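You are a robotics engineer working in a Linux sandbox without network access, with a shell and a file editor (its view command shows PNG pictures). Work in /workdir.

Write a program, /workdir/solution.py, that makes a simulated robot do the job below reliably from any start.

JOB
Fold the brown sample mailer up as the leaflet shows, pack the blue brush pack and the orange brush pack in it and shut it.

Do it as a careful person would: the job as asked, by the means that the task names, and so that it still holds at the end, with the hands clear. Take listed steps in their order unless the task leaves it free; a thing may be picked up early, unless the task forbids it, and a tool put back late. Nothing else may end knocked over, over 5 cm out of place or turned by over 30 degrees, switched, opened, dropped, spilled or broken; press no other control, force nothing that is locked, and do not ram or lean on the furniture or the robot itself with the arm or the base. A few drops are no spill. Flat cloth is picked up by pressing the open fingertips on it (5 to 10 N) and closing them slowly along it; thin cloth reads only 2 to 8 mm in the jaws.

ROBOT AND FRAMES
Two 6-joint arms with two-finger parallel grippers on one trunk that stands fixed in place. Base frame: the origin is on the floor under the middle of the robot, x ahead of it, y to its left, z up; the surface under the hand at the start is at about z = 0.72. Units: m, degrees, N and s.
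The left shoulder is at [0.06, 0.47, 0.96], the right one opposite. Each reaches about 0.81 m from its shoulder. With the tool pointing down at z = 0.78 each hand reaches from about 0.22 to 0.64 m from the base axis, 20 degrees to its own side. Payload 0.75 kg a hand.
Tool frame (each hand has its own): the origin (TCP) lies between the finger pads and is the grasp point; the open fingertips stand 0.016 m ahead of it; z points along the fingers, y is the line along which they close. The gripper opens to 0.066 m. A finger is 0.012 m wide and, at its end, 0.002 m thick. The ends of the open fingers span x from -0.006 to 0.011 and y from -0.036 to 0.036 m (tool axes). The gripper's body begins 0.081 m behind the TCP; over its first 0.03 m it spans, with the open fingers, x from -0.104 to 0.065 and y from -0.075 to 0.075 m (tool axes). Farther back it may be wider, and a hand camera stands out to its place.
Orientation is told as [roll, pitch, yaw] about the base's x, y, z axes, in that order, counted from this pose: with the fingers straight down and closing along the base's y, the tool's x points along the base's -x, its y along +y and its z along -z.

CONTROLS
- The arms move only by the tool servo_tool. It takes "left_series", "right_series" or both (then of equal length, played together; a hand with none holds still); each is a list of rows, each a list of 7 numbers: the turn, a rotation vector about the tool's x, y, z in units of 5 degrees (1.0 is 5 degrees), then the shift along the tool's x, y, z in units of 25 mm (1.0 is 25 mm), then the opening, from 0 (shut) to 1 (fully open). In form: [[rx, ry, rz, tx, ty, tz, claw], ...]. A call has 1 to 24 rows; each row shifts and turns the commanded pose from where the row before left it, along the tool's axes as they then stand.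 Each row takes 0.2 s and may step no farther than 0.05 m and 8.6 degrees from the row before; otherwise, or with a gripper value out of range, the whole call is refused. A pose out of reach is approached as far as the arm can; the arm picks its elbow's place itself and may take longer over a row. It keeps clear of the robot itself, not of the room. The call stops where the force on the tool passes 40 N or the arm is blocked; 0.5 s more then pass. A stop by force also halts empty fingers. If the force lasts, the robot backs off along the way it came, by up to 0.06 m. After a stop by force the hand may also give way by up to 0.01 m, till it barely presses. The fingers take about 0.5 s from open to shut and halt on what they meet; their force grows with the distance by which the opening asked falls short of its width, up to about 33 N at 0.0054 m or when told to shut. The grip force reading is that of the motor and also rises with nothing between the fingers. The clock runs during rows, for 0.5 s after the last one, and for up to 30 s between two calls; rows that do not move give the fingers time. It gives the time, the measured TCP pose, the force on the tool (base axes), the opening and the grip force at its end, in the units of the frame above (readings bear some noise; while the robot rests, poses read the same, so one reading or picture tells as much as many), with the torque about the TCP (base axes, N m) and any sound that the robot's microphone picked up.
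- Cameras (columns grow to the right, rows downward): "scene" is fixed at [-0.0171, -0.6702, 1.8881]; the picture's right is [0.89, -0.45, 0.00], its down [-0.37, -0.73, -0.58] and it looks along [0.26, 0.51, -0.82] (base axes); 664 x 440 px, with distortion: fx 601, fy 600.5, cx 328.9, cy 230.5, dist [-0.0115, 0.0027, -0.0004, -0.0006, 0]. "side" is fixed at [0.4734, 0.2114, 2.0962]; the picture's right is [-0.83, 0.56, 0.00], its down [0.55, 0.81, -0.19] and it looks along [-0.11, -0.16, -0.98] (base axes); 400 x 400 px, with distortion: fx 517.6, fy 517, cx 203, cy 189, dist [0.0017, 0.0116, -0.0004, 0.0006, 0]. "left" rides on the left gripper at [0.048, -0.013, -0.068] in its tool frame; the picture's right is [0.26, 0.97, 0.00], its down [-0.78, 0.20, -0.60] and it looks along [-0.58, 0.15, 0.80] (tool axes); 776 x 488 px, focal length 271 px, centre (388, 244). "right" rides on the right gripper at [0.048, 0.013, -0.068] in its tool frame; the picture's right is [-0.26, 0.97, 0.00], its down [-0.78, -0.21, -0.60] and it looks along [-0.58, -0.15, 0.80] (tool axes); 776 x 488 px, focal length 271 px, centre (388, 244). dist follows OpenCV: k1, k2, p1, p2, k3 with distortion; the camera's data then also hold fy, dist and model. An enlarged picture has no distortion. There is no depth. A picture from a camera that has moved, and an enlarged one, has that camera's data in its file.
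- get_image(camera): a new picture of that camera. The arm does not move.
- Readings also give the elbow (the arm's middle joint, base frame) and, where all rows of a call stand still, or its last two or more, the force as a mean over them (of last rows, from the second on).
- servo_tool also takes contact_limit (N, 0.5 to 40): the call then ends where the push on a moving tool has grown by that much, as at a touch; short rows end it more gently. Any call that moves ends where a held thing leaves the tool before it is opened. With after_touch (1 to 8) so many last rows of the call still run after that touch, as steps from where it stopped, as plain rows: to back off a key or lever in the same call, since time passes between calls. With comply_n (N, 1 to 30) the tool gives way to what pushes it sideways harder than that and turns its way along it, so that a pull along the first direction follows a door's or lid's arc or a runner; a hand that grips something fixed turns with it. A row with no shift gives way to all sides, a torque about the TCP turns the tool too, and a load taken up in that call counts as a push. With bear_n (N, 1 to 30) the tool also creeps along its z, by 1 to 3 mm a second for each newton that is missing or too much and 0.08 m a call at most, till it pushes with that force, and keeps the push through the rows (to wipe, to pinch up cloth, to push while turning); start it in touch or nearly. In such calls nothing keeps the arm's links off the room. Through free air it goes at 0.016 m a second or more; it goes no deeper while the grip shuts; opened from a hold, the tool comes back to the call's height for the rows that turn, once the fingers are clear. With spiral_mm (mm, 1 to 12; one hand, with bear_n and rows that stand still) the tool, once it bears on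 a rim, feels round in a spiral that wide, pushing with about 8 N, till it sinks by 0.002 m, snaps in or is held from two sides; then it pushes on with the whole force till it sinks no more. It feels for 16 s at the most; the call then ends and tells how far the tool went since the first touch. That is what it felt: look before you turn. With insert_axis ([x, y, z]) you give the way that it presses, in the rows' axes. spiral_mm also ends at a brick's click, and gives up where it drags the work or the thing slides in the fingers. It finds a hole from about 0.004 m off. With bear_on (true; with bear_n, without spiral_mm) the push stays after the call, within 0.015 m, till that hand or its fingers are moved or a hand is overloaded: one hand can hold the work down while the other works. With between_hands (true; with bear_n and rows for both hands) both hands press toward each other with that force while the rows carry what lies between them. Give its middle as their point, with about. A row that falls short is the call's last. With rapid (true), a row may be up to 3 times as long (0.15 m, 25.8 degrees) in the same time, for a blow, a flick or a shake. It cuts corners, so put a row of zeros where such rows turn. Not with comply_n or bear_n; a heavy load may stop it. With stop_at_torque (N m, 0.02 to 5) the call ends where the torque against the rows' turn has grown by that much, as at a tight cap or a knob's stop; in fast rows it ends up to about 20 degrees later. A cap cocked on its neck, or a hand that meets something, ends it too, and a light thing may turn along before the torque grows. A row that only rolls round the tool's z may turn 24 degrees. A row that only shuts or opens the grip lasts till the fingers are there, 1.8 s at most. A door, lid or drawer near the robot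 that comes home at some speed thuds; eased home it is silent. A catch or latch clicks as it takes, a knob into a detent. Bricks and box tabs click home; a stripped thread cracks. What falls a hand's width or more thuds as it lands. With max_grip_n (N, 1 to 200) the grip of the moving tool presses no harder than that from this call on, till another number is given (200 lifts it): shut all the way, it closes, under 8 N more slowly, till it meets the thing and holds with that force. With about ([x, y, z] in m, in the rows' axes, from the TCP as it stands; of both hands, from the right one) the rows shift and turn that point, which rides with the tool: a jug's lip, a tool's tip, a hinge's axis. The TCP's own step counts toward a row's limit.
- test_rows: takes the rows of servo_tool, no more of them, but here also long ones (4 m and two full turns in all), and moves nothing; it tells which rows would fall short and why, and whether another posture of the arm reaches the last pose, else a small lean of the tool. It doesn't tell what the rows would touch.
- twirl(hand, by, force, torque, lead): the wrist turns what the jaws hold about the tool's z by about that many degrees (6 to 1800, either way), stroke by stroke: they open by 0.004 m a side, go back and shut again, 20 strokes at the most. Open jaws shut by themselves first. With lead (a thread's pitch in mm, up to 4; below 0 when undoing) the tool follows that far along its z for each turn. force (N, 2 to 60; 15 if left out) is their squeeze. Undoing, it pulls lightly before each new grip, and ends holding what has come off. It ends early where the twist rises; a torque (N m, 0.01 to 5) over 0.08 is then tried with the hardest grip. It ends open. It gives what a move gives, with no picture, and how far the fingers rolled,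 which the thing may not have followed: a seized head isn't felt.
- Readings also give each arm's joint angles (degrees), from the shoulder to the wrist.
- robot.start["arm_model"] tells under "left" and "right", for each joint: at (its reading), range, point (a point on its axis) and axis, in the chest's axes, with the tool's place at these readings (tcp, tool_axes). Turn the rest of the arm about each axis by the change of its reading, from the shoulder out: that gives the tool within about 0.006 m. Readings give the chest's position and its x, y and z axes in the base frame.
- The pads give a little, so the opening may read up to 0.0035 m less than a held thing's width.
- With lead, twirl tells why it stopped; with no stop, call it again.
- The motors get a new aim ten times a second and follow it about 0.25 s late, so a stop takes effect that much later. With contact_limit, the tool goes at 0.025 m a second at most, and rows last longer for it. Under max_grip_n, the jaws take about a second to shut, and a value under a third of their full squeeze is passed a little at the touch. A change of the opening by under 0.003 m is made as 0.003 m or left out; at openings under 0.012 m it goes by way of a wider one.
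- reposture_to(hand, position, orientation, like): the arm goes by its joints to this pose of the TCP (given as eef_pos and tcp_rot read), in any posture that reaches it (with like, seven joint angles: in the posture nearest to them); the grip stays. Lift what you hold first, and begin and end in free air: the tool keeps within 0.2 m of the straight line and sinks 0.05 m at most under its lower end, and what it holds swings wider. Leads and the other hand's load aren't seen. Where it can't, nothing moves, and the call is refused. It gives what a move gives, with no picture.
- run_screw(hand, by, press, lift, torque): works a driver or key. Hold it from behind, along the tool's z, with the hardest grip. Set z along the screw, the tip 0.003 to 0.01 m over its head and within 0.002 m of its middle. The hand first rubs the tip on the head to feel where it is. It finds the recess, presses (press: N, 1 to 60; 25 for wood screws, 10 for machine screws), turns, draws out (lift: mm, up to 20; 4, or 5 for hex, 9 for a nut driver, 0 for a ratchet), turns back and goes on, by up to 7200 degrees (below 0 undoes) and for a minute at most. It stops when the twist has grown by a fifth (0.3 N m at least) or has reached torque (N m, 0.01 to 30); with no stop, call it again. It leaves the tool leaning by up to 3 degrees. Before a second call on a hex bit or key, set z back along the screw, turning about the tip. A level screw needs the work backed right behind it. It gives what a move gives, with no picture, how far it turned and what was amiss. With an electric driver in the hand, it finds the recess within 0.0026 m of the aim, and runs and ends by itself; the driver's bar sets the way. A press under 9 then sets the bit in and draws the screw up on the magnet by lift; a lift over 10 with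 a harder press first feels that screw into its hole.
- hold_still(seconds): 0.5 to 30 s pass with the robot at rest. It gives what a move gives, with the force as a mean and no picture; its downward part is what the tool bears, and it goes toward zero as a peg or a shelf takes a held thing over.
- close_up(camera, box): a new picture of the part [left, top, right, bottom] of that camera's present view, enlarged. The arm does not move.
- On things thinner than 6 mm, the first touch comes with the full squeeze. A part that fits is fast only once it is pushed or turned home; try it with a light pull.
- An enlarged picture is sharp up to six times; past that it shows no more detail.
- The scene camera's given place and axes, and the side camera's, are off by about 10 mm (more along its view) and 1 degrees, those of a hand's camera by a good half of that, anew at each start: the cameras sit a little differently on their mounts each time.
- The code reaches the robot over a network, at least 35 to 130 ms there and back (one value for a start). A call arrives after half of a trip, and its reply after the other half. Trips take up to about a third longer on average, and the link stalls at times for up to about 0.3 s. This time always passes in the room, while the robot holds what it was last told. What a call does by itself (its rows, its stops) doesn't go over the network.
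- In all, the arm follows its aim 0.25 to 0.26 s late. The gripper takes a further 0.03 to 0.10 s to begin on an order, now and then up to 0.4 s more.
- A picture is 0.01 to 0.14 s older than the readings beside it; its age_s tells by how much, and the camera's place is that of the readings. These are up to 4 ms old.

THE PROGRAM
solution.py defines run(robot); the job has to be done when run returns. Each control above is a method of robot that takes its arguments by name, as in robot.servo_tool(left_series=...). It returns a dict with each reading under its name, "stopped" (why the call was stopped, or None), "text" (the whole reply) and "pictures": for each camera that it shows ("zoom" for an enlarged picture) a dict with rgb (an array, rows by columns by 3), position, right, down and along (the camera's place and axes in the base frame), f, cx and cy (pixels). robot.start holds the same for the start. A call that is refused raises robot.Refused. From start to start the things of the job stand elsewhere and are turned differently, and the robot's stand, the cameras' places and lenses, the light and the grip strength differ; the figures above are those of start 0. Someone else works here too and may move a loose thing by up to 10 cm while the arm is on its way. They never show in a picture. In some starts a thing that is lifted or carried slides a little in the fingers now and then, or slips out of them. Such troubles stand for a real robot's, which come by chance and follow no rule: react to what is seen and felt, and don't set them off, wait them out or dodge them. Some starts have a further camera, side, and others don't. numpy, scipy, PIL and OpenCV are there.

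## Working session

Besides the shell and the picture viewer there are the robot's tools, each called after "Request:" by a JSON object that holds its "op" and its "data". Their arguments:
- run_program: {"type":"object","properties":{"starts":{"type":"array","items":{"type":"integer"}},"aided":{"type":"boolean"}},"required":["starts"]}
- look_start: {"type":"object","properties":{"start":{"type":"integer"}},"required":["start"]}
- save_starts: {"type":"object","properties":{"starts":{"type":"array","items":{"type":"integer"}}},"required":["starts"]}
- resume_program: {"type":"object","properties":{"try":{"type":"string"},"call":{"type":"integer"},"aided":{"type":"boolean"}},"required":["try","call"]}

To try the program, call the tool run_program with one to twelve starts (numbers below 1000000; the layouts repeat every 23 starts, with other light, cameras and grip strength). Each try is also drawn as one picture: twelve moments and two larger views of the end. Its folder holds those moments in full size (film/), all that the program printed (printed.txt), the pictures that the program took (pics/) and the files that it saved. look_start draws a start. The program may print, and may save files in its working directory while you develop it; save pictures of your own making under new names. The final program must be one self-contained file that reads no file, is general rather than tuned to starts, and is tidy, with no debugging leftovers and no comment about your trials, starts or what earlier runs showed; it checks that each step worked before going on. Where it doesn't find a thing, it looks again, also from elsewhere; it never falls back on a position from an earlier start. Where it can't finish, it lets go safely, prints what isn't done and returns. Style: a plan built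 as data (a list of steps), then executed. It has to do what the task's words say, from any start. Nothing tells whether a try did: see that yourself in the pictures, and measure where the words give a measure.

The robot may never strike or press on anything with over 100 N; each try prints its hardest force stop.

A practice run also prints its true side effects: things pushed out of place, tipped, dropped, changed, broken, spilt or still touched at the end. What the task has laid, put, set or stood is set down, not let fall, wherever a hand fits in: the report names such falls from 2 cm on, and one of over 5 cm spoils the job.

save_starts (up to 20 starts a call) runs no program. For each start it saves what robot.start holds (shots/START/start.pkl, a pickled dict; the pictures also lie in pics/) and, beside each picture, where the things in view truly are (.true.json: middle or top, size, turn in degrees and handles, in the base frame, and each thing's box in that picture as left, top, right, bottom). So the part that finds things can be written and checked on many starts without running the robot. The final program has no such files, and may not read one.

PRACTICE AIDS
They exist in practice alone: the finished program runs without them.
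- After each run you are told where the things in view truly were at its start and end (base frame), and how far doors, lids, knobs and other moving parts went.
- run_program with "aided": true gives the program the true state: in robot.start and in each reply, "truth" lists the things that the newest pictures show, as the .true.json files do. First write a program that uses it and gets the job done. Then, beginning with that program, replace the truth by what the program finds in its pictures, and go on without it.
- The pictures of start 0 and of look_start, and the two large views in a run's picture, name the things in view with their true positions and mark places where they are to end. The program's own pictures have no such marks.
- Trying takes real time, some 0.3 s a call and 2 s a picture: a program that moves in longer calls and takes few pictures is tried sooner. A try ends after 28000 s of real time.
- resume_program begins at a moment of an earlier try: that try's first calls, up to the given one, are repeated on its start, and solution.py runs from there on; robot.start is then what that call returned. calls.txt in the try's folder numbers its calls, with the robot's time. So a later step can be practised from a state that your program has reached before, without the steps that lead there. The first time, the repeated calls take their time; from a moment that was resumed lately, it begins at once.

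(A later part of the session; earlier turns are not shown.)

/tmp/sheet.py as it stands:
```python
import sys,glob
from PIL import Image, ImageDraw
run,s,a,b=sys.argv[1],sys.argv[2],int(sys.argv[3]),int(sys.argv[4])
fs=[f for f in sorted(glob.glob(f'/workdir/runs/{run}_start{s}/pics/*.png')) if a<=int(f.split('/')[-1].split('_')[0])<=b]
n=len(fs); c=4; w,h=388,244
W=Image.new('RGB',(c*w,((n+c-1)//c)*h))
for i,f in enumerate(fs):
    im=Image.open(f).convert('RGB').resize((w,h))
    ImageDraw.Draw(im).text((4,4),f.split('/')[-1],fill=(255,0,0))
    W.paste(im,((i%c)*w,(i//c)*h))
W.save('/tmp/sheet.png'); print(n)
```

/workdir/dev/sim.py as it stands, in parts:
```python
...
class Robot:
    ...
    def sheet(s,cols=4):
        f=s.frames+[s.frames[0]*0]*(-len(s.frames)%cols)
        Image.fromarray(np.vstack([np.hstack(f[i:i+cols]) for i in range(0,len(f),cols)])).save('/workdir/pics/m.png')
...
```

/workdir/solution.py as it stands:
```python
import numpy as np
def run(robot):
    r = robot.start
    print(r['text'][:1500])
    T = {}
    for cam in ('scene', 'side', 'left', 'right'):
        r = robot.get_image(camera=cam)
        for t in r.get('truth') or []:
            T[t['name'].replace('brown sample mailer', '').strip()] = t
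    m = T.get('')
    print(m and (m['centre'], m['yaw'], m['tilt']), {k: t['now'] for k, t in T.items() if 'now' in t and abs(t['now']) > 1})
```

Request:
{"op": "resume_program", "data": {"try": "062_start142", "call": 192, "aided": true}}

```text
start 142: the program ran to its end; ended at 417 s after 4 calls; force stops 0; side effects: mailer lid is still touched; picture: runs/063_start142/film.png
truly, at the start (base frame, m): brown sample mailer middle [0.432, 0.188, 0.721], turned -68.0 degrees; blue brush pack middle [0.53, -0.285, 0.733], turned 123.0 degrees; brown sample mailer inside top [0.436, 0.189, 0.723], turned -68.0 degrees; orange brush pack middle [0.597, -0.241, 0.733], turned 123.0 degrees; brown sample mailer front wall middle [0.355, 0.157, 0.721], turned to 0.0 degrees (shut 90.0, open 0.0); brown sample mailer left front ear middle [0.315, 0.262, 0.721], turned to -0.0 degrees (shut 90.0, open 0.0); brown sample mailer right front ear middle [0.398, 0.053, 0.721], turned to -0.0 degrees (shut 90.0, open 0.0); brown sample mailer left outer wall middle [0.386, 0.304, 0.721], turned to -0.0 degrees (shut 90.0, open 0.0); brown sample mailer right outer wall middle [0.478, 0.071, 0.721], turned to -0.0 degrees (shut 90.0, open 0.0); brown sample mailer left wall top middle [0.373, 0.336, 0.721], turned to -0.0 degrees (shut 90.0, open 0.0); brown sample mailer right wall top middle [0.491, 0.039, 0.721], turned to -0.0 degrees (shut 90.0, open 0.0); brown sample mailer back wall middle [0.509, 0.218, 0.721], turned to -0.0 degrees (shut 90.0, open 0.0); brown sample mailer left inner wall middle [0.361, 0.368, 0.721], turned to -0.0 degrees (shut 90.0, open 0.0); brown sample mailer right inner wall middle [0.504, 0.007, 0.721], turned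 to -0.0 degrees (shut 90.0, open 0.0); brown sample mailer left back ear middle [0.466, 0.322, 0.721], turned to 0.0 degrees (shut 90.0, open 0.0); brown sample mailer right back ear middle [0.549, 0.113, 0.721], turned to 0.0 degrees (shut 90.0, open 0.0)
truly, at the end (base frame, m): brown sample mailer middle [0.347, 0.124, 0.723], turned -95.0 degrees; blue brush pack middle [0.53, -0.285, 0.733], turned 123.0 degrees; brown sample mailer inside top [0.351, 0.123, 0.724], turned -95.0 degrees; orange brush pack middle [0.597, -0.241, 0.733], turned 123.0 degrees; brown sample mailer left lid wing middle [0.437, 0.222, 0.83], turned to 1.3 degrees (shut 90.0, open 0.0); brown sample mailer left back ear middle [0.418, 0.231, 0.75], turned to -2.2 degrees (shut 90.0, open 0.0); brown sample mailer right back ear middle [0.402, 0.007, 0.749], turned to -8.7 degrees (shut 90.0, open 0.0); brown sample mailer right lid wing middle [0.42, 0.012, 0.83], turned to 0.4 degrees (shut 90.0, open 0.0); brown sample mailer lid middle [0.429, 0.117, 0.83], turned to 6.0 degrees (shut 90.0, open 0.0); brown sample mailer back wall middle [0.409, 0.119, 0.752], turned to 73.2 degrees (shut 90.0, open 0.0); brown sample mailer right wall top middle [0.334, -0.036, 0.723], turned to -0.2 degrees (shut 90.0, open 0.0); brown sample mailer right inner wall middle [0.331, -0.069, 0.723], turned to 0.2 degrees (shut 90.0, open 0.0); brown sample mailer right outer wall middle [0.337, -0.001, 0.723], turned to 0.1 degrees (shut 90.0, open 0.0); brown sample mailer left outer wall middle [0.358, 0.248, 0.723], turned to 0.3 degrees (shut 90.0, open 0.0); brown sample mailer tuck flap middle [0.445, 0.116, 0.906], turned to -0.0 degrees (shut 90.0, open 0.0); brown sample mailer left wall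 top middle [0.361, 0.283, 0.723], turned to 1.0 degrees (shut 90.0, open 0.0)
truly, parts that move: brown sample mailer front wall turns from 90 (shut) to 0 (open) degrees: 0 at the start, 0 to 128.4 on the way, 72.7 at the end; brown sample mailer left front ear turns from 90 (shut) to 0 (open) degrees: -0 at the start, -0.1 to -0 on the way, -0.1 at the end; brown sample mailer right front ear turns from 90 (shut) to 0 (open) degrees: -0 at the start, -0 to -0 on the way, 0 at the end; brown sample mailer left outer wall turns from 90 (shut) to 0 (open) degrees: -0 at the start, -1.8 to 0.9 on the way, 0.3 at the end; brown sample mailer right outer wall turns from 90 (shut) to 0 (open) degrees: -0 at the start, -3 to 0.8 on the way, 0.1 at the end; brown sample mailer left wall top turns from 90 (shut) to 0 (open) degrees: -0 at the start, -0.1 to 1.6 on the way, 1 at the end; brown sample mailer right wall top turns from 90 (shut) to 0 (open) degrees: -0 at the start, -0.4 to 0.7 on the way, -0.2 at the end; brown sample mailer back wall turns from 90 (shut) to 0 (open) degrees: -0 at the start, -0.1 to 146.2 on the way, 73.2 at the end
clock: 416.9
left_eef_pos: [0.4382, 0.1961, 0.8091]
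left_tcp_rot: [-94.9, -76.4, 1.0]
left_wrist_force: [2.4, 1.7, 12.2]
left_mean force: [1.39, 1.72, 12.68]
left_wrist_torque: [-0.12, 0.12, 0.0]
left_grip_width: 0.002
left_gripper_force: 23.2
left_joint angles: [10.8, 55.4, 0.0, 101.5, 96.9, 88.3, -143.5]
left_elbow: [0.336, 0.417, 1.081]
right_eef_pos: [0.4141, -0.0516, 0.7848]
right_tcp_rot: [0.1, -57.4, 74.1]
right_wrist_force: [-1.9, -1.1, 2.0]
right_mean force: [-1.6, -1.47, 1.52]
right_wrist_torque: [-0.1, -0.01, -0.02]
right_grip_width: 0.0
right_gripper_force: 15.8
right_joint angles: [39.8, 41.1, 0.0, 106.9, -57.6, -34.3, 32.2]
right_elbow: [0.2461, -0.315, 1.1471]
right joints allow a turn about the tool's z of: [140.0, -200.0]
chest position: [-0.0001, -0.0, 0.96]
chest axes: [[1.0, 0.0, 0.0001], [0.0, 1.0, 0.0], [-0.0001, 0.0, 1.0]]
([0.347, 0.124, 0.723], -95.0, 1) {'left lid wing': 1.3, 'left back ear': -2.2, 'right back ear': -8.7, 'lid': 6.0, 'back wall': 73.2}
```

```bash
cd /workdir; cp dev/final_062.py solution.py; python3 - <<'E'
import glob,json,re
import numpy as np
from PIL import Image, ImageDraw
W=Image.new('RGB',(388*4,330*3))
for i,s in enumerate([142,141,160,145,138,139,144,146,147,150,152,154]):
    fs=sorted(glob.glob(f'runs/062_start{s}/pics/*.png'))
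    fs=[f for f in fs if not f.split('/')[-1].startswith('000')]
    # groups by camera
    groups=[]
    for f in fs:
        c=f.split('_')[-1]
        if not groups or groups[-1][0]!=c: groups.append([c,[]])
        groups[-1][1].append(f)
    print(s,[(c[0],[int(f.split('/')[-1][:3]) for f in g]) for c,g in groups[2:10]])
E
```

```text
142 [('l', [54, 58, 78, 81, 84, 127, 129]), ('r', [134]), ('l', [155, 172, 196, 201, 205, 211]), ('r', [219, 225, 240, 242, 248, 253]), ('l', [262, 275, 278]), ('r', [295, 298, 301, 305]), ('l', [314, 316, 319, 335, 337, 339, 342, 344, 348, 362, 364, 366]), ('r', [374, 377])]
141 [('l', [52, 56, 68, 72, 83, 87, 106, 108, 111, 147, 150]), ('r', [154]), ('l', [173, 195, 220, 222, 227, 232]), ('r', [241, 247, 261, 267, 272]), ('l', [281, 297]), ('r', [305, 308]), ('l', [314, 325, 327, 333, 335, 338]), ('r', [346, 351, 362, 375, 381, 386, 390])]
160 [('l', [55, 59, 75, 78, 81, 119, 121]), ('r', [127]), ('l', [149, 151, 169, 194, 197, 201, 206]), ('r', [214, 220, 235, 242, 248]), ('l', [256, 273]), ('r', [280, 283]), ('l', [290, 302, 307, 310, 313]), ('r', [321, 328, 340, 353, 358, 363, 366])]
145 [('l', [56, 60, 77, 80, 122, 124]), ('r', [129]), ('l', [150, 152, 170, 195, 200, 204, 209]), ('r', [217, 223, 237, 244, 249]), ('l', [258, 272]), ('r', [282, 285]), ('l', [292, 304, 309, 312]), ('r', [320, 325, 337, 348, 362, 367, 372, 375, 378])]
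138 [('l', [51, 53, 58, 74, 77, 126, 129]), ('r', [134]), ('l', [160, 181, 206, 210, 215, 220]), ('r', [229, 235, 248, 253, 258, 264]), ('l', [273, 290]), ('r', [298, 301]), ('l', [309, 320, 325, 329]), ('r', [336, 341, 353, 367, 372, 378, 380, 383])]
139 [('l', [53, 56, 71, 74, 112, 115]), ('r', [120]), ('l', [145, 161, 186, 188, 193, 199]), ('r', [207, 213, 226, 232, 237]), ('l', [246, 262]), ('r', [270, 275]), ('l', [282, 294, 300, 303]), ('r', [310, 316, 329, 342, 347, 352, 355])]
144 [('l', [54, 58, 75, 78, 117, 120]), ('r', [125]), ('l', [145, 166, 192, 197, 201, 206]), ('r', [214, 221, 234, 241, 245]), ('l', [254, 267]), ('r', [277, 280]), ('l', [287, 299, 304, 307]), ('r', [315, 320, 332, 345, 350, 356, 359])]
146 [('l', [63, 67, 83, 86, 89, 129, 132]), ('r', [138]), ('l', [163, 183, 209, 211, 216, 221]), ('r', [230, 236, 249, 255, 259]), ('l', [269, 282]), ('r', [291, 294]), ('l', [300, 311, 318, 322, 332, 335, 337, 341]), ('r', [349, 356, 368, 378, 392, 397, 403, 406])]
147 [('l', [57, 61, 76, 79, 82, 96, 99, 102, 105, 141, 143]), ('r', [148]), ('l', [168, 187, 211, 218, 226, 231]), ('r', [239, 245, 259, 265, 269]), ('l', [278, 291]), ('r', [301, 304]), ('l', [310, 324, 330, 333]), ('r', [340, 346, 357, 371, 377, 382, 385])]
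150 [('l', [56, 60, 76, 79, 84, 103, 106, 150, 152]), ('r', [157]), ('l', [180, 200, 223, 225, 230, 235]), ('r', [244, 250, 263, 268, 274]), ('l', [282, 298]), ('r', [307, 310]), ('l', [317, 329, 334, 337]), ('r', [345, 350, 362, 375, 380, 385, 389])]
152 [('l', [51, 55, 72, 75, 116, 118]), ('r', [123]), ('l', [147, 168, 192, 195, 199, 204]), ('r', [212, 218, 232, 237, 243]), ('l', [251, 268]), ('r', [277, 281]), ('l', [288, 300, 305, 309]), ('r', [316, 321, 332, 346, 351, 357, 360])]
154 [('l', [55, 59, 70, 74, 90, 93, 96, 140, 143]), ('r', [148]), ('l', [169, 184, 209, 214, 218, 223]), ('r', [231, 237, 250, 256, 261]), ('l', [270, 284]), ('r', [293, 297]), ('l', [303, 315, 322, 325]), ('r', [332, 338, 351, 363, 369, 375, 378])]
```

```bash
cd /workdir; python3 - <<'E'
from PIL import Image, ImageDraw
P={142:262,141:281,160:256,145:258,138:273,139:246,144:254,146:269,147:278,150:282,152:251,154:270}
W=Image.new('RGB',(517*3,325*4))
for i,(s,n) in enumerate(P.items()):
    im=Image.open(f'runs/062_start{s}/pics/{n:03d}_left.png').convert('RGB').resize((517,325))
    ImageDraw.Draw(im).text((4,4),str(s),fill='red')
    W.paste(im,((i%3)*517,(i//3)*325))
W.save('/tmp/sheet.png')
E
sed -n '1627,1682p;3115,3138p;1881,1889p;761,843p' solution.py
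```

```text
def steer(rig, hand, stations, keep=600, rigid=False, holding=False, turn=50):
    """For each station (poses, opening, angles, pushed panel, dislike) pick the pose that keeps the hand clear and the
    joints free.
    """
    p, R = rig.arm[OTHER[hand]].goal
    other = cKDTree(((p - rig.centre) * 1000 + hand_points(OTHER[hand], rig.arm[OTHER[hand]].opening) @ R.T) @ rig.axes)
    trail = []
    for p, R, width, angles, pushed, dislike in stations:
        q, spare = room(rig, hand, p, R)
        if len(trail) in (0, len(stations) - 1) and not holding:
            spare = np.min(
                [spare] + [room_near(rig, hand, p + UPWARD * up - R[:, :, 2] * 0.033, R, q)[1] for up in (0, 0.07)],
                axis=0
            )
        q, spare, i = (q[spare > 0], spare[spare > 0], np.nonzero(spare > 0)[0] % len(p))
        if not len(i):
            raise NoWay('no way for the %s hand' % hand)
        each, k = np.unique(i, return_inverse=True)
        at, axes = ((p[each] - rig.centre) @ rig.axes * 1000, rig.axes.T @ R[each])
        P = at[:, None] + hand_points(hand, width) @ axes.transpose(0, 2, 1)
        angles = {**rig.angles, **angles}
        gap, through = clearance(P, angles, pushed)
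        apart = other.query(P[:, ::3], distance_upper_bound=60)[0].min(1)
        for sway in angles.get('sway', (0,)):
            gap = np.minimum(gap, edge_gap(at, axes, {**angles, 'back': angles['back'] + sway}))
        cost = (
            (np.maximum(14 - gap, 0) / 3) ** 2 + (through / 2) ** 2
            + (np.maximum(14 - heights(rig, P[:, 24:]).min(1), 0) / 1.2) ** 2 + (np.maximum(30 - apart, 0) / 4) ** 2
        )
        cost = cost[k] + (np.maximum(12 - spare, 0) / 4) ** 2 + (dislike + np.zeros(len(p)))[i]
        if trail:
            links = (
                total[:, None] + (((last[:, None] - q[None]).astype(np.float32) / 20) ** 2).sum(-1)
                + 1000.0 * (faced.reshape(-1, 9) @ R[i].reshape(-1, 9).T < 1 + 2 * cos(turn) - 0.001)
                + 10000.0 * (rigid * (trail[-1][0][:, None] != i) | (abs(last[:, None, 3] - q[:, 3]) > turn + 70))
            )
            came = links.argmin(0)
            cost = cost + links.min(0)
        else:
            came = i * 0
            cost = cost + (((rig.arm[hand].q_goal - q) / (3 if holding else 150)) ** 2).sum(-1)
        best = np.argsort(cost)[:keep]
        total, last, faced = (cost[best], q[best], R[i[best]])
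        trail.append((i[best], came[best], last))
    if total[0] > 10000.0:
        raise NoWay('no way for the %s hand' % hand)
    j = 0
    way = []
    for (i, came, q), st in zip(trail[::-1], stations[::-1]):
        way.insert(0, (st[0][i[j]], st[1][i[j]], st[2], q[j]))
        j = came[j]
    return way


def poke(rig, P, angles, pushed, dislike=0):
    """A station for the shut fingertips at P, in any attitude."""
    R = rig.axes @ ATTITUDES
    return (rig.centre + (rig.axes @ P - R @ [4, 0, 16]) / 1000, R, 0, angles, pushed, dislike)


def point(panel, angles, P):
    """A panel's flat point in the mailer frame (mm)."""
    Rs, ts = panel_frames(angles)
    i = NAMES.index(panel)
    return Rs[i] @ P + ts[i] * 1000


def leaned(rig, P, body, across, width, angles, pushed=(), most=40, dislike=0, scale=25, pivot=0, step=8):
    """A station for the finger on the side 'across' at P; the hand may lean about the line along which it closes."""
    across = unit(across)
    leans = np.arange(-most, most + 1, step)
    side = np.cross(body, across)
    turns = [rotation(across * np.radians(t)) for t in leans]
    ws = [
        rig.tip(P - pivot * side * (side @ turn @ body), turn @ body, turn @ side * m, width, across)
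        for turn in turns
        for m in (1, -1)
    ]
    return (
        np.array([w[0] for w in ws]), np.array([w[1] for w in ws]), width, angles, pushed,
        np.repeat((leans / scale) ** 2, 2) + dislike
    )

def look(rig, hand, *wanted, views=1):
    """Take pictures till the mailer's place and the wanted hinges are known."""
    prior, spread = (state_of(rig), spreads(rig, wanted))
    known = np.diag(1 / spread ** 2)
    seen, used = ([], [])
    free = sorted((n for n in HINGES if n not in latched_hinges(rig)), key=lambda n: n not in wanted)
    before = np.r_[prior[:3], rig.seen[3:]]
    found = False
    limits = np.r_[
        1.5,
        1.5,
        0.8,
        [2.2 if n in wanted and n in free and not n.startswith(('top', 'inner', 'lid')) else 99 for n in HINGES]
    ]
    for _ in range(views + 3):
        used.append(best_view(rig, hand, wanted, known, used))
        try:
            travel(rig, hand, used[-1], 66)
        except Short:
            continue
        seen.append(snap(rig, hand))
        fit = Fit(seen, prior, spread)
        x = fit.solve(free, before, *[rig.seen] * found)
        if not fit.good:
            seen.append(gaze(rig, hand, patch(rig.centre, (0.18, 0.22), TABLE + 0.04), (0.4, 0.46, 0.52), seen))
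            spread[:3] = (60, 60, 20)
            fit = Fit(seen, prior, spread)
            x = fit.search(free, before)
        if not fit.good:
            continue
        pose, rig.angles = unpack(x)
        set_pose(rig, pose)
        rig.seen = x[:19]
        known = np.linalg.inv(fit.vague)
        found = True
        if len(seen) >= views and (np.diag(fit.vague) < limits ** 2).all():
            break
    if not found:
        raise Short('the mailer is not to be seen')


def glance(rig, hand):
    """Make sure, from where the hand is, that the mailer is still in its place."""
    prior = state_of(rig)
    fit = Fit([snap(rig, hand)], prior, spreads(rig))
    x = fit.solve(())
    if len(fit.hits) > 40 and (fit.hits.mean() < 0.5 or (abs(x[:3] - prior[:3]) > [6, 8, 4]).any()):
        raise Short('the mailer has been moved')


# ---- Looking for the packs and the tray ------------------------------------------------------------------------------

# Half the size (mm) of a pack that lies flat or on its long edge.
FLAT, ON_EDGE = (np.array([19, 67.5, 9]), np.array([9, 67.5, 19]))
Pack = namedtuple('Pack', 'centre axes half')

def approach(rig, hand, goal, rise, back=0):
    """Come down to a waypoint, once a mailer that no hand holds is seen to be in its place."""
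    hover(rig, hand, goal, rise, back)
    p, R, width, _ = goal
    if not rig.holder:
        glance(rig, hand)
    rig.move(hand, [(p - R[:, 2] * back / 1000, R, width)] * (back > 0) + [goal], step=0.02, free=True)


def beside(rig, hand, panel, A, P, width, finger, leans, best, pushed=()):
    """A station for a hand that comes from the side with its jaws across a panel of the lid."""
    s = SIDE[hand]
    options = [(t, m) for t in leans for m in (1, -1)]
    turn = panel_frames(A)[0][NAMES.index(panel)]
    ways = [
        rig.tip(
            P,
            turn @ (sin(t), s * cos(t), 0),
            turn @ (m * cos(t), -m * s * sin(t), 0),
            width,
            None if finger is None else turn @ (0, 0, finger)
        )
        for t, m in options
    ]
    return (
        np.array([w[0] for w in ways]),
        np.array([w[1] for w in ways]),
        width,
        A,
        pushed,
        np.array([((t - best) / 20) ** 2 for t, m in options])
    )
```

View /tmp/sheet.png

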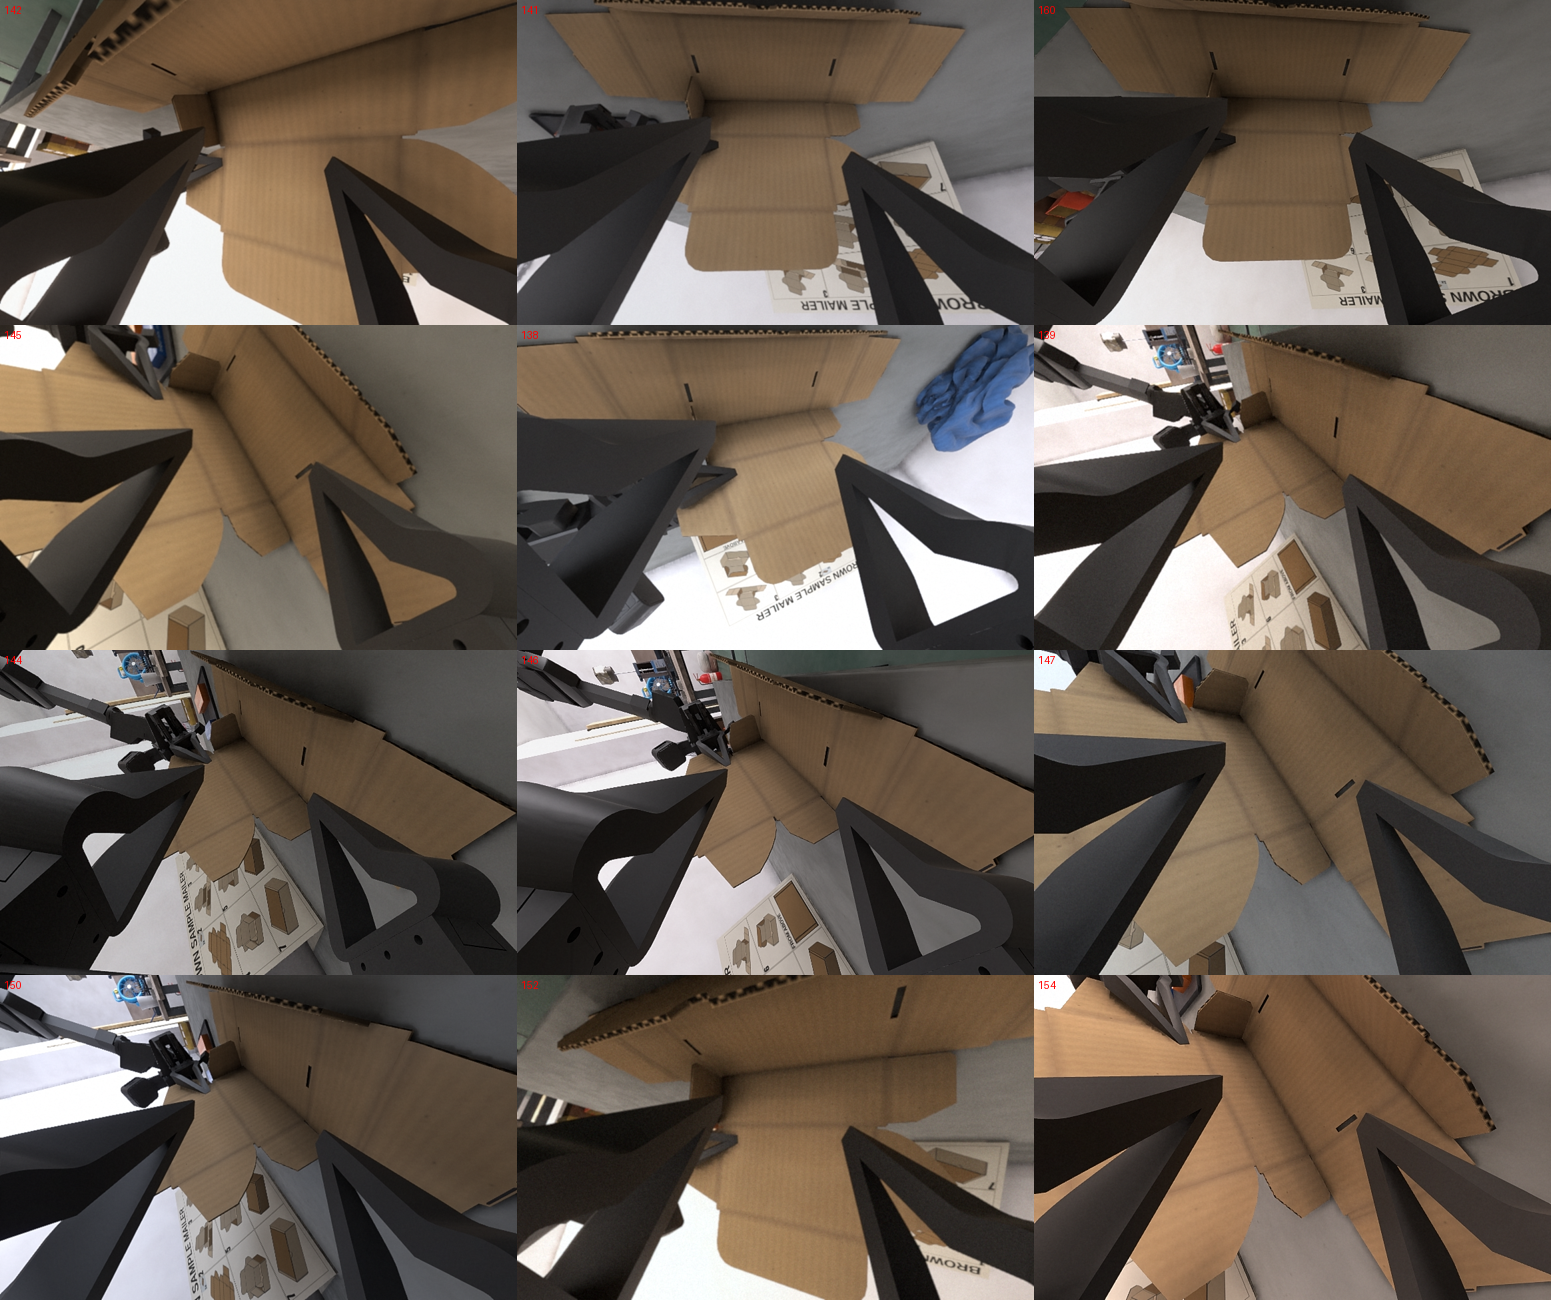

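```bash
cd /workdir; sed -n '2870,2957p;3023,3080p' solution.py; python3 - <<'E'
import glob
fs=sorted(glob.glob('runs/062_start144/pics/*.png'))
print([f.split('/')[-1][:5] for f in fs if int(f.split('/')[-1][:3])>440])
E
```

```text
def boxed(rig, name):
    """The corners of a pack as last seen (mm, mailer frame)."""
    return (pack_corners(rig.packs[name]) - rig.centre) @ rig.axes * 1000


def packed(rig, name, berth):
    """Whether a pack was seen to lie inside, far enough from the front wall and from where the wings go."""
    if name not in rig.packs:
        return False
    P = boxed(rig, name)
    return (
        (abs(P) < [58, 90, 58]).all() and abs(P[:, 1].mean()) < berth.aside + rig.attempt
        and P[:, 0].min() > berth.front - 2 * rig.attempt
    )


def pack_way(rig, hand, pack, place, lean, tilts, most):
    """The waypoints that take a pack to a place (mm, mailer frame), far end first and with the hand leaning away from
    the lid.
    """
    M = upright(pack.axes)
    wide = 2 * pack.half[0]
    ways = [
        (
            M @ rotation([0, 0, end * np.pi]),
            attitude(np.array([0, -sin(t), cos(t)]), np.array([0, m, 0.0])),
            rotation([0, side * RAD, 0]),
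            rotation([-tilt * RAD, 0, 0]) @ rotation([0, -lean * RAD, 0]),
            np.array([0, y, pack.half[2] - 11]),
            ((t - 18) / 18) ** 2 + (side / 4) ** 2 + ((tilt - tilts[0]) / 3) ** 2 + ((y + 26) / 12) ** 2
        )
        for end in (0, 1)
        for t in range(6, most + 1, 8)
        for m in (1, -1)
        for side in (0, 7, -7, 14, -14)
        for tilt in tilts
        for y in (-26, -10)
    ]
    E, R, S, T, grip, dislike = map(np.array, zip(*ways))

    def turn(R, P):
        return np.einsum('nij,nj->ni', R, P)

    low = abs(T[:, 2]) @ pack.half

    def pick(rise, width):
        return (
            pack.centre + turn(E, grip + UPWARD * (rise + abs(S[:, 2, :1]) * wide / 4) - S @ R @ [4, 0, 16]) / 1000,
            E @ S @ R,
            width,
            {},
            (),
            dislike * (rise == 0)
        )

    def put(P):
        return (
            rig.centre + (turn(T, grip - R @ [4, 0, 16]) + P + UPWARD * low[:, None]) @ rig.axes.T / 1000,
            rig.axes @ T @ R,
            wide + 6,
            {},
            (),
            0
        )

    aside = put((-20, -250, 80))
    lifted = pick(50 if (pack.centre - rig.centre) @ rig.axes[:, 1] < -0.15 else 95, wide)
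    return steer(
        rig,
        hand,
        [pick(0, wide + 20), lifted, (aside[0], *lifted[1:]), aside]
        + [put(np.add(place, over)) for over in ((-20, 0, 85), (-4, 0, 55), 0)],
        keep=1200,
        rigid=True,
        turn=180
    )


def stopover(rig):
    """A free place on the table between the hands (mm, mailer frame)."""
    places = block(range(-80, 121, 10), range(-420, -199, 10), (1,))
    room = block((-35, 0, 35), np.linspace(-75, 75, 7), (0,))
    for place in places[np.argsort(np.linalg.norm(places - [-20, -250, 0], axis=1))]:
        if tray_gap(rig, placed((place + room)[:, :2] / 1000, pose_of(rig))) > 0.012:
            return place
    raise Short('no free place on the table')


def carry_pack(rig, hand, name, way):
    """Pick a pack up, if it is still in its place, and set it down at the end of its way."""
    a = rig.arm[hand]
    pack = rig.packs.pop(name)
    wide = 2 * pack.half[0]
    hover(rig, hand, way[0], 60)
    worth, near = fit_pack(rig, [snap(rig, hand)], name, pack)
    turn = upright(near.axes) @ upright(pack.axes).T
    if worth < 0.3 or np.linalg.norm((near.centre - pack.centre)[:2]) > 0.012 or turn[0, 0] < cos(10):
        raise Short('the %s has been moved' % name)
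    way[:2] = [
        (np.r_[near.centre[:2], pack.centre[2]] + turn @ (p - pack.centre), turn @ R, *rest) for p, R, *rest in way[:2]
    ]
    rig.move(hand, way[:1], step=0.015, free=True)
    rig.jaws(hand, 0, 18)
    p, R = a.pose
    corners = (pack_corners(near) - p) @ R
    for i, w in enumerate(way[1:], 1):
        if not wide - 6 < a.width < wide + 6:
            raise Short('the %s is not in the jaws' % name)
        rig.load = Load(corners, shut_jaws(way[i - 1::-1]))
        if i == len(way) - 2:
            glance(rig, hand)
        rig.move(hand, shut_jaws([w]), step=0.008 if i == len(way) - 1 else 0.02, ang=7, resume=False)
    rig.load = None
    rig.send({hand: [(a.q_sent, width) for width in wide + np.array([-3, 1, 5, 8])]})
    rig.move(hand, [rig.here(hand, (0, 0, 25)), rig.here(hand, (-10, 0, 90))])


def pack_in(rig, hand, name, berth):
    """Bring a pack to its place in the mailer; where no grip serves at both ends, set it down on the table on the way.
    """
    look(rig, hand, 'back', 'lid')
    pack = locate_pack(rig, hand, name, rig.packs[name].centre if name in rig.packs else rig.tray)
    if packed(rig, name, berth):
        return
    if over_floor(rig, pack):
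        return shove_pack(rig, name, berth)
    most = 30 if rig.attempt else 22
    try:
        way = pack_way(rig, hand, pack, berth.place, berth.lean, (4,), most)
    except NoWay:
        place = stopover(rig)
        carry_pack(rig, hand, name, pack_way(rig, hand, pack, place, 0, (0,), 54))
        way = pack_way(
            rig,
            hand,
            locate_pack(rig, hand, name, rig.centre + rig.axes @ place / 1000),
            berth.place,
            berth.lean,
            (4,),
            most
        )
    carry_pack(rig, hand, name, way)
    look(rig, hand)
    locate_pack(rig, hand, name, rig.centre)


['448_r', '465_r', '471_r', '477_r', '479_r', '481_r', '484_r', '495_l', '498_l', '503_r', '505_r', '507_r', '510_r', '520_r', '523_r', '525_r', '527_r', '530_r', '533_r', '543_l', '545_l', '550_r', '552_r', '554_r', '557_r', '565_r', '572_r', '575_r', '578_r', '583_l', '590_l', '593_l', '596_l', '601_r', '603_r', '605_r', '608_r', '615_r', '623_r', '626_r', '628_r', '631_l', '637_l', '643_r', '657_r', '670_r', '676_r', '680_r', '688_l', '700_l', '705_l', '708_l', '718_l', '720_l']
```

```bash
cd /workdir; python3 /tmp/sheet.py 062 144 477 578
```

```text
26
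```

View /tmp/sheet.png

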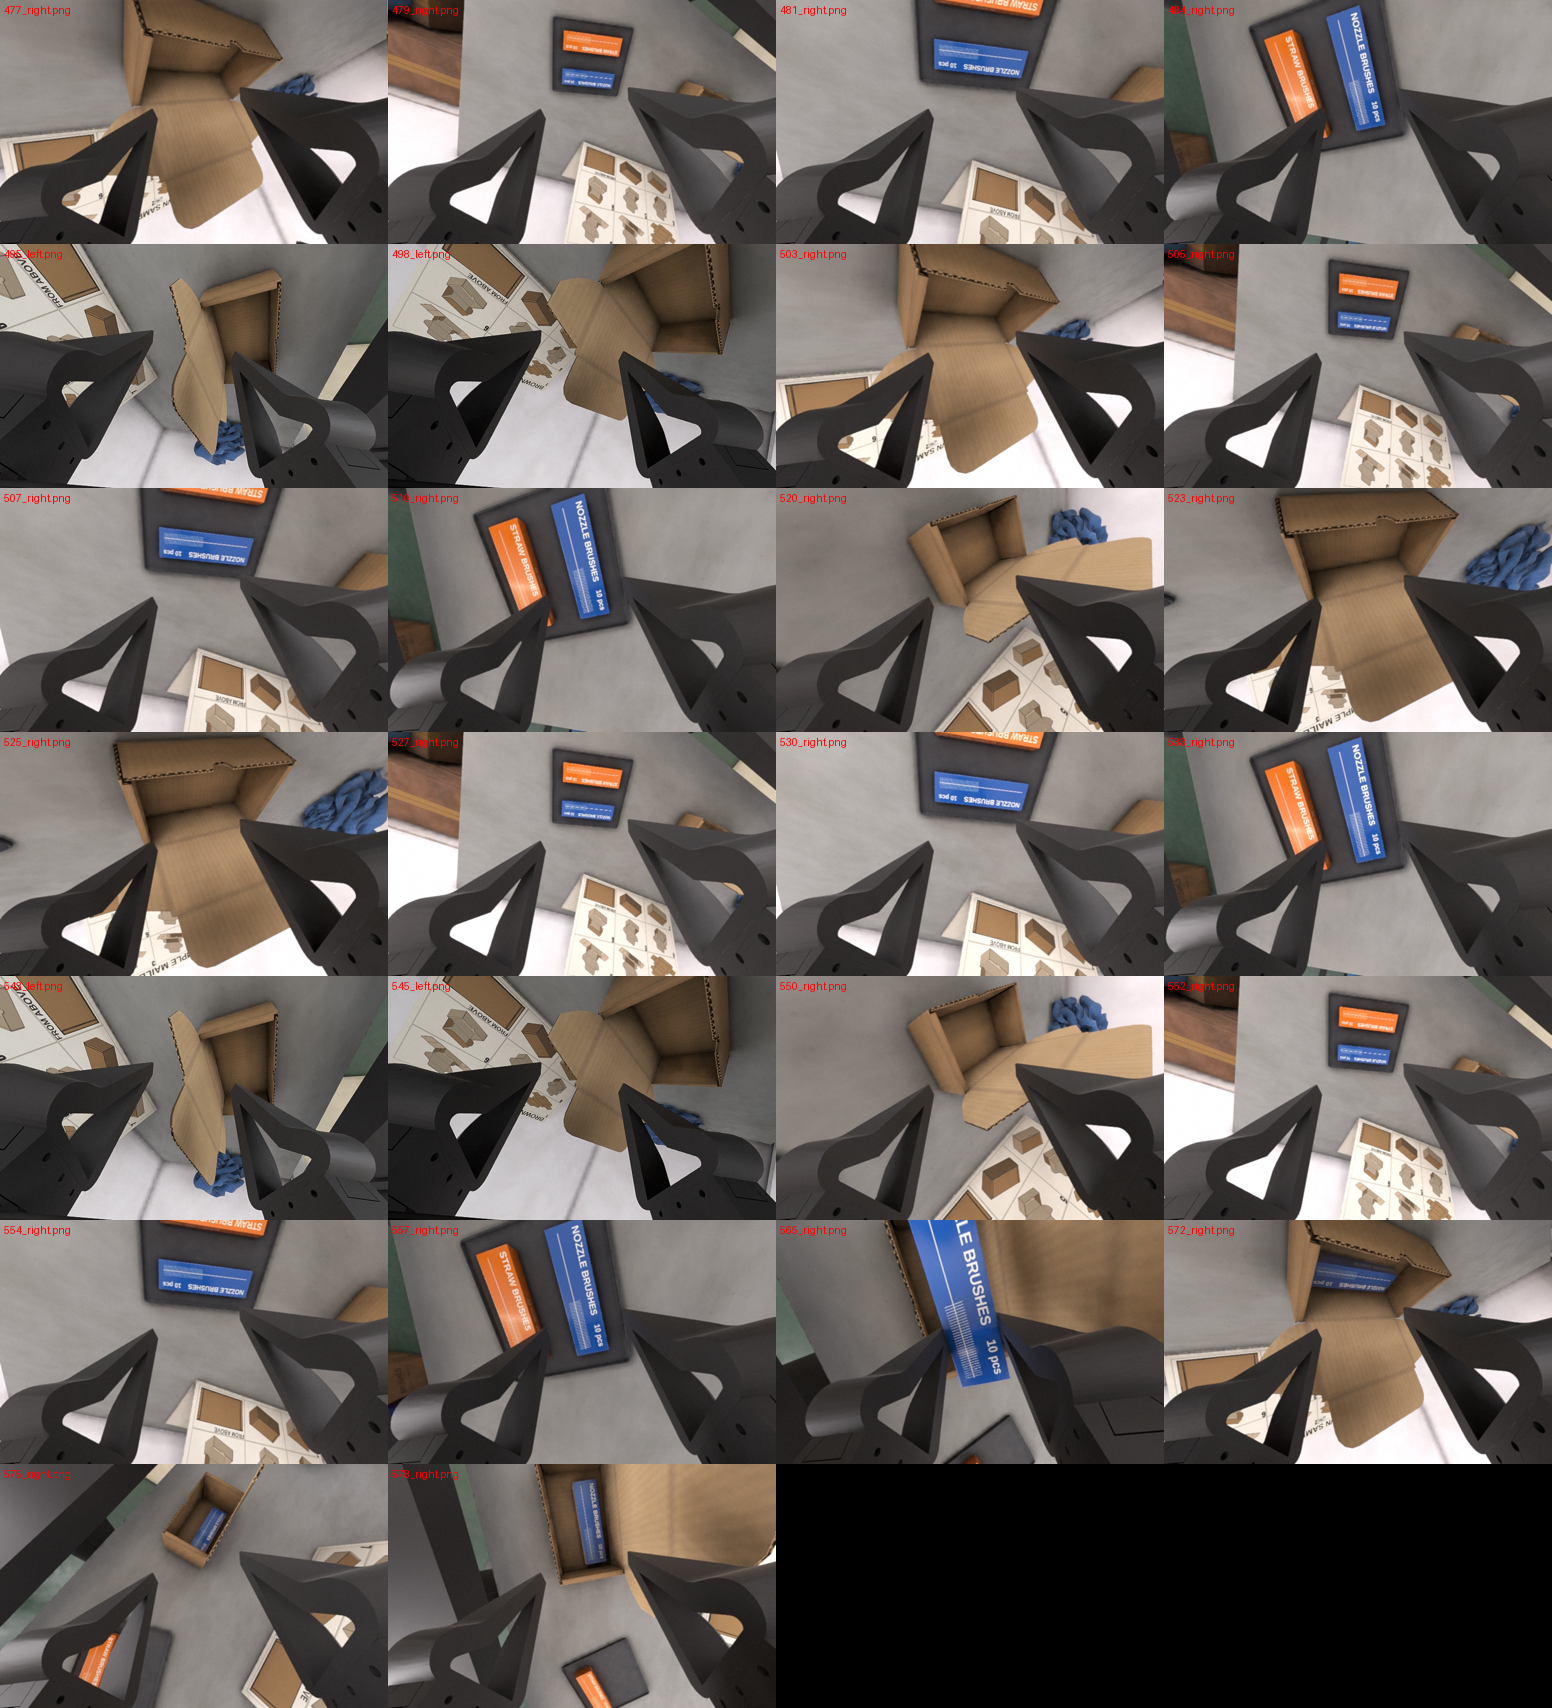

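```bash
cd /workdir; python3 - <<'E'
import re
L=[l.split() for l in open('runs/062_start144/calls.txt')]
import glob
pics=[f.split('/')[-1][:-4] for f in sorted(glob.glob('runs/062_start144/pics/*.png')) if not f.split('/')[-1].startswith('000')]
k=0; prev=0; out=[]
for n,t,_,c in L:
    t=float(t)
    tag=c[:3]
    if c=='get_image': tag='IMG'+pics[k]; k+=1
    out.append((int(n),'%s:%.1f'%(tag,t-prev))); prev=t
for name in ('484','510','533','557','608'):
    i=[j for j,(n,s) in enumerate(out) if s.startswith('IMG'+name)][0]
    print(out[i][0],' '.join(s for n,s in out[i-2:i+10]))
E
sed -n '1684,1823p' solution.py; sed -n '312,396p' solution.py
```

```text
429 rep:2.5 ser:1.3 IMG484_right:0.1 ser:2.1 ser:3.4 ser:1.4 ser:1.3 ser:1.6 ser:1.7 rep:1.4 rep:3.0 rep:1.0
454 rep:2.4 ser:1.4 IMG510_right:0.0 ser:2.2 ser:3.1 ser:1.2 ser:1.4 ser:1.5 ser:1.8 rep:1.3 rep:3.0 ser:1.3
476 rep:2.4 ser:1.4 IMG533_right:0.1 ser:2.1 ser:3.3 ser:1.2 ser:1.4 ser:1.5 ser:1.8 rep:1.3 rep:3.3 rep:1.0
500 rep:2.4 ser:1.4 IMG557_right:0.0 ser:2.2 ser:2.1 ser:1.6 ser:2.3 ser:2.2 ser:3.6 IMG565_right:0.1 ser:1.4 ser:2.4
549 rep:2.2 ser:1.4 IMG608_right:0.0 ser:2.2 ser:1.9 ser:1.6 ser:2.4 ser:1.7 ser:3.6 IMG615_right:0.1 ser:1.5 ser:2.3
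def pack_corners(pack):
    """A pack's corners in the base frame."""
    return pack.centre + block(*[(-r, r) for r in pack.half]) @ pack.axes.T / 1000


def colour_patches(view, name):
    """The pixels of each patch of a pack's colour."""
    colour = view.colour[name]
    labels = cv2.connectedComponents(cv2.dilate(colour, np.ones((7, 7))))[1] * colour
    return [np.argwhere(labels == i)[:, ::-1] for i in np.nonzero(np.bincount(labels.ravel()) > 30)[0] if i]


def rough_packs(view, name):
    """Packs that might explain the largest patches of their colour on the table."""
    boxes = [
        cv2.minAreaRect(view.ground(uv, TABLE + 0.018)[:, :2].astype(np.float32)) for uv in colour_patches(view, name)
    ]
    return [
        Pack(np.array([x, y, TABLE + 0.012]), rotation([0, 0, np.radians(turn + 90 * (size[0] > size[1]))]), FLAT)
        for (x, y), size, turn in sorted(boxes, key=lambda box: -np.prod(box[1]))
        if 0.0006 < np.prod(size) < 0.02 and 0.17 < x < 0.72 and -0.48 < y < 0.42
    ][:3]


def pack_map(view, name, pack):
    """The distance map to the convex outline of a pack's colour round its place."""
    near = np.zeros_like(view.blind)
    view.fill(near, pack_corners(pack._replace(half=pack.half + 8)))
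    level = np.full(near.shape, -1, np.float32)
    patches = [uv for uv in colour_patches(view, name) if near[uv[:, 1], uv[:, 0]].mean() > 0.3]
    if patches:
        cv2.fillConvexPoly(level, cv2.convexHull(np.vstack(patches).astype(np.int32)), 1)
    return distance_map(level)


def top_rim(half):
    """Points (mm, the pack's own axes) on the edges of a pack's top face."""
    x, y, z = half
    return np.vstack(
        [block((-x, x), np.arange(3 - y, y - 2, 5), (z,)), block(np.arange(3 - x, x - 2, 3), (-y, y), (z,))]
    )


def outline_misfit(view, distance, pack, P):
    """How far (px) a coloured outline lies inside a pack's top edge or outside its foot; its glossy sides may or may
    not show the colour.
    """
    top, foot = [
        view.at(distance, view.pixels(pack.centre + Q @ pack.axes.T / 1000), 0) + 0.5 for Q in (P, P * [1, 1, -1])
    ]
    return np.maximum(top, 0) + np.minimum(np.maximum(top, foot), 0)


def fit_pack(rig, views, name, rough):
    """How well a pack that rests near a rough place fits its outlines in these views, and that pack."""
    maps = [pack_map(v, name, rough) for v in views]
    flat = upright(rough.axes)

    def at(pack, P):
        return pack.centre + P @ pack.axes.T / 1000

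    best = (0, rough)
    for half, roll, foot, dislike in [(FLAT, 0, 3.5, 0), (ON_EDGE, 0, 3.5, 0.15), (FLAT, 0, 21.5, 0.2)] + [
        (FLAT, roll, 3.5, 0.12) for roll in (28, -28) if over_floor(rig, rough)
    ]:
        spread = np.array([20, 20, 1, 1, 4 if roll else 1, 20])
        x = np.zeros(6)

        def pose(x):
            axes = flat @ rotation([0, 0, x[5] * RAD]) @ rotation([x[3] * RAD, 0, 0]) @ rotation(
                [0, (roll + x[4]) * RAD, 0]
            )
            return Pack(
                np.array([*rough.centre[:2], TABLE + (foot + abs(axes[2, ::2]) @ half[::2]) / 1000]) + x[:3] / 1000,
                axes,
                half
            )

        for scale in (10, 3, 1.5):
            rims = [P[v.shows(at(pose(x), P), pose_of(rig), rig.angles)] for v in views for P in [top_rim(half)]]
            if min(map(len, rims)) < 20:
                break

            def misfits(x):
                return [outline_misfit(v, m, pose(x), P) for v, m, P in zip(views, maps, rims)]

            x = least_squares(
                lambda u: np.r_[0.6 * np.arctan(np.concatenate(misfits(u - 100)) / scale / 2), (u - 100) / spread],
                x + 100,
                diff_step=0.001,
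                max_nfev=25
            ).x - 100
        else:
            worth = (
                min(np.exp(-r ** 2 / 18).mean() for r in misfits(x)) - 0.003 * ((x / spread)[2:5] ** 2).sum() - dislike
            )
            if worth > best[0]:
                best = (worth, pose(x))
    return best


def over_floor(rig, pack):
    """Whether a pack lies over the mailer's floor."""
    return (abs((pack.centre - rig.centre) @ rig.axes)[:2] < [0.05, 0.085]).all()


def upright(axes):
    """A pack's axes without its roll and pitch."""
    return rotation([0, 0, np.arctan2(-axes[0, 1], axes[1, 1])])


def locate_pack(rig, hand, name, near):
    """Look for a pack near a place, then all over the table, and from two sides once it is seen."""
    places = [
        (near, (0.1, 0.1)), (rig.tray, (0.2, 0.25)), (rig.centre, (0.05, 0.08)),
        ((rig.centre + rig.tray) / 2, (0.2, 0.25)), (rig.centre, (0.2, 0.25))
    ]
    seen = []
    for centre, half in places:
        seen.append(
            gaze(rig, hand, patch(centre, half, TABLE + 0.02), np.array([0.17, 0.22, 0.28]) + half[1] * 0.8, seen)
        )
        views = seen[-1:]
        worth, pack = max(
            [fit_pack(rig, views, name, rough) for rough in rough_packs(views[0], name)],
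            key=lambda fit: fit[0] - 2 * np.linalg.norm((fit[1].centre - centre)[:2]),
            default=(0, None)
        )
        for _ in range(2 * (worth > 0.3)):
            views = [
                views[-1],
                gaze(rig, hand, pack.centre + (pack_corners(pack) - pack.centre) * 1.15, (0.18, 0.22, 0.26), views)
            ]
            worth, pack = fit_pack(rig, views, name, pack)
            if worth > 0.45:
                rig.packs[name] = pack
                return pack
    raise Short('the %s is not to be seen' % name)


class Short(Exception):
    """A move or a check fell short."""


class NoWay(Short):
    """A hand cannot reach its work where the mailer lies."""


def load(hand, q, F):
    """The joint torques that a force at the fingertips needs."""
    p, R, J = fk(hand, q, True)
    p = p + R[:, 2] * 0.016
    return np.array([np.cross(ax, p - o) @ F for o, ax in J])


def attitude(body, mount):
    """The tool's axes, from the directions toward its body and toward its motor."""
    z = -unit(body)
    x = -unit(mount - z * np.dot(mount, z))
    return np.stack([x, np.cross(z, x), z], 1)


class Arm:
    """One arm's readings, calibration, goal and state of friction."""

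    def __init__(self, hand):
        self.hand = hand
        self.cal = np.zeros(12)
        self.side = np.zeros(6)
        self.offset = np.array([0, 0.15, -0.1, 0, 0, 0])
        self.bear = np.zeros(3)
        self.shots = []
        self.cast = None

    def read(self, reply):
        """Take this arm's readings from a reply."""
        hand = self.hand
        self.p_read, self.R_read = (np.array(reply[hand + '_eef_pos']), from_rpy(reply[hand + '_tcp_rot']))
        told = np.delete(reply[hand + '_joint angles'], 2)
        self.q = ik(hand, self.p_read, self.R_read, told[4] < 0)
        if abs(told[4]) < 6 or self.q is None or abs(self.q - told).max() > 3:
            self.q = told
        self.width = reply[hand + '_grip_width'] * 1000

    @property
    def pose(self):
        """The tool's place and axes by the calibrated joints."""
        return fk(self.hand, self.q + self.cal[:6])

    def camera(self, q=None):
        """The axes and place of the hand's camera."""
        p, R = fk(self.hand, (self.q if q is None else q) + self.cal[:6])
        return (R @ rotation(self.cal[6:9]) @ MOUNT[self.hand][1], p + R @ (MOUNT[self.hand][0] + self.cal[9:12]))

    def joints(self, p, R, near):
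        """The joint angles for a pose that lie nearest to others."""
        Q = [q - self.cal[:6] for q in (ik(self.hand, p, R, flip) for flip in (False, True)) if q is not None]
        if not Q:
            raise NoWay('out of reach for the %s arm' % self.hand)
        q = min(Q, key=lambda q: np.abs(q - near).sum())
        if (q < LOW - [3, 3, 7, 3, 3, 3]).any() or (q > HIGH + 2).any():
            raise NoWay('the %s arm is at a joint limit' % self.hand)
        return q

    def between(self, start, end, u):
        """Joint angles on the straight way between two poses; a nearly straight wrist turns evenly instead."""
        (p, R, _, q), (p1, R1, _, q1) = (start, end)
        even = q + (q1 - q) * u
        p = p + (p1 - p) * u
        if q[4] * q1[4] > 0 and min(abs(q[4]), abs(q1[4])) > 15 and abs(q1 - q)[3] < 60:
            return self.joints(p, R @ rotation(rotvec(R.T @ R1) * u), even)
        for _ in range(2):
            at, _, J = fk(self.hand, even + self.cal[:6], True)
            even[:3] += np.degrees(
                np.linalg.lstsq(np.array([np.cross(ax, at - o) for o, ax in J[:3]]).T, p - at, rcond=0.05)[0]
            )
        return even

    def order(self, q):
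        """The joint angles to ask for, so that the soft joints come to rest at these."""
        g = gravity(self.hand, q)
        return q - SAG * g - self.offset + (PLAY + PLAY_LOAD * abs(g)) * self.side + load(
            self.hand, q, self.bear
        ) / STIFFNESS
```

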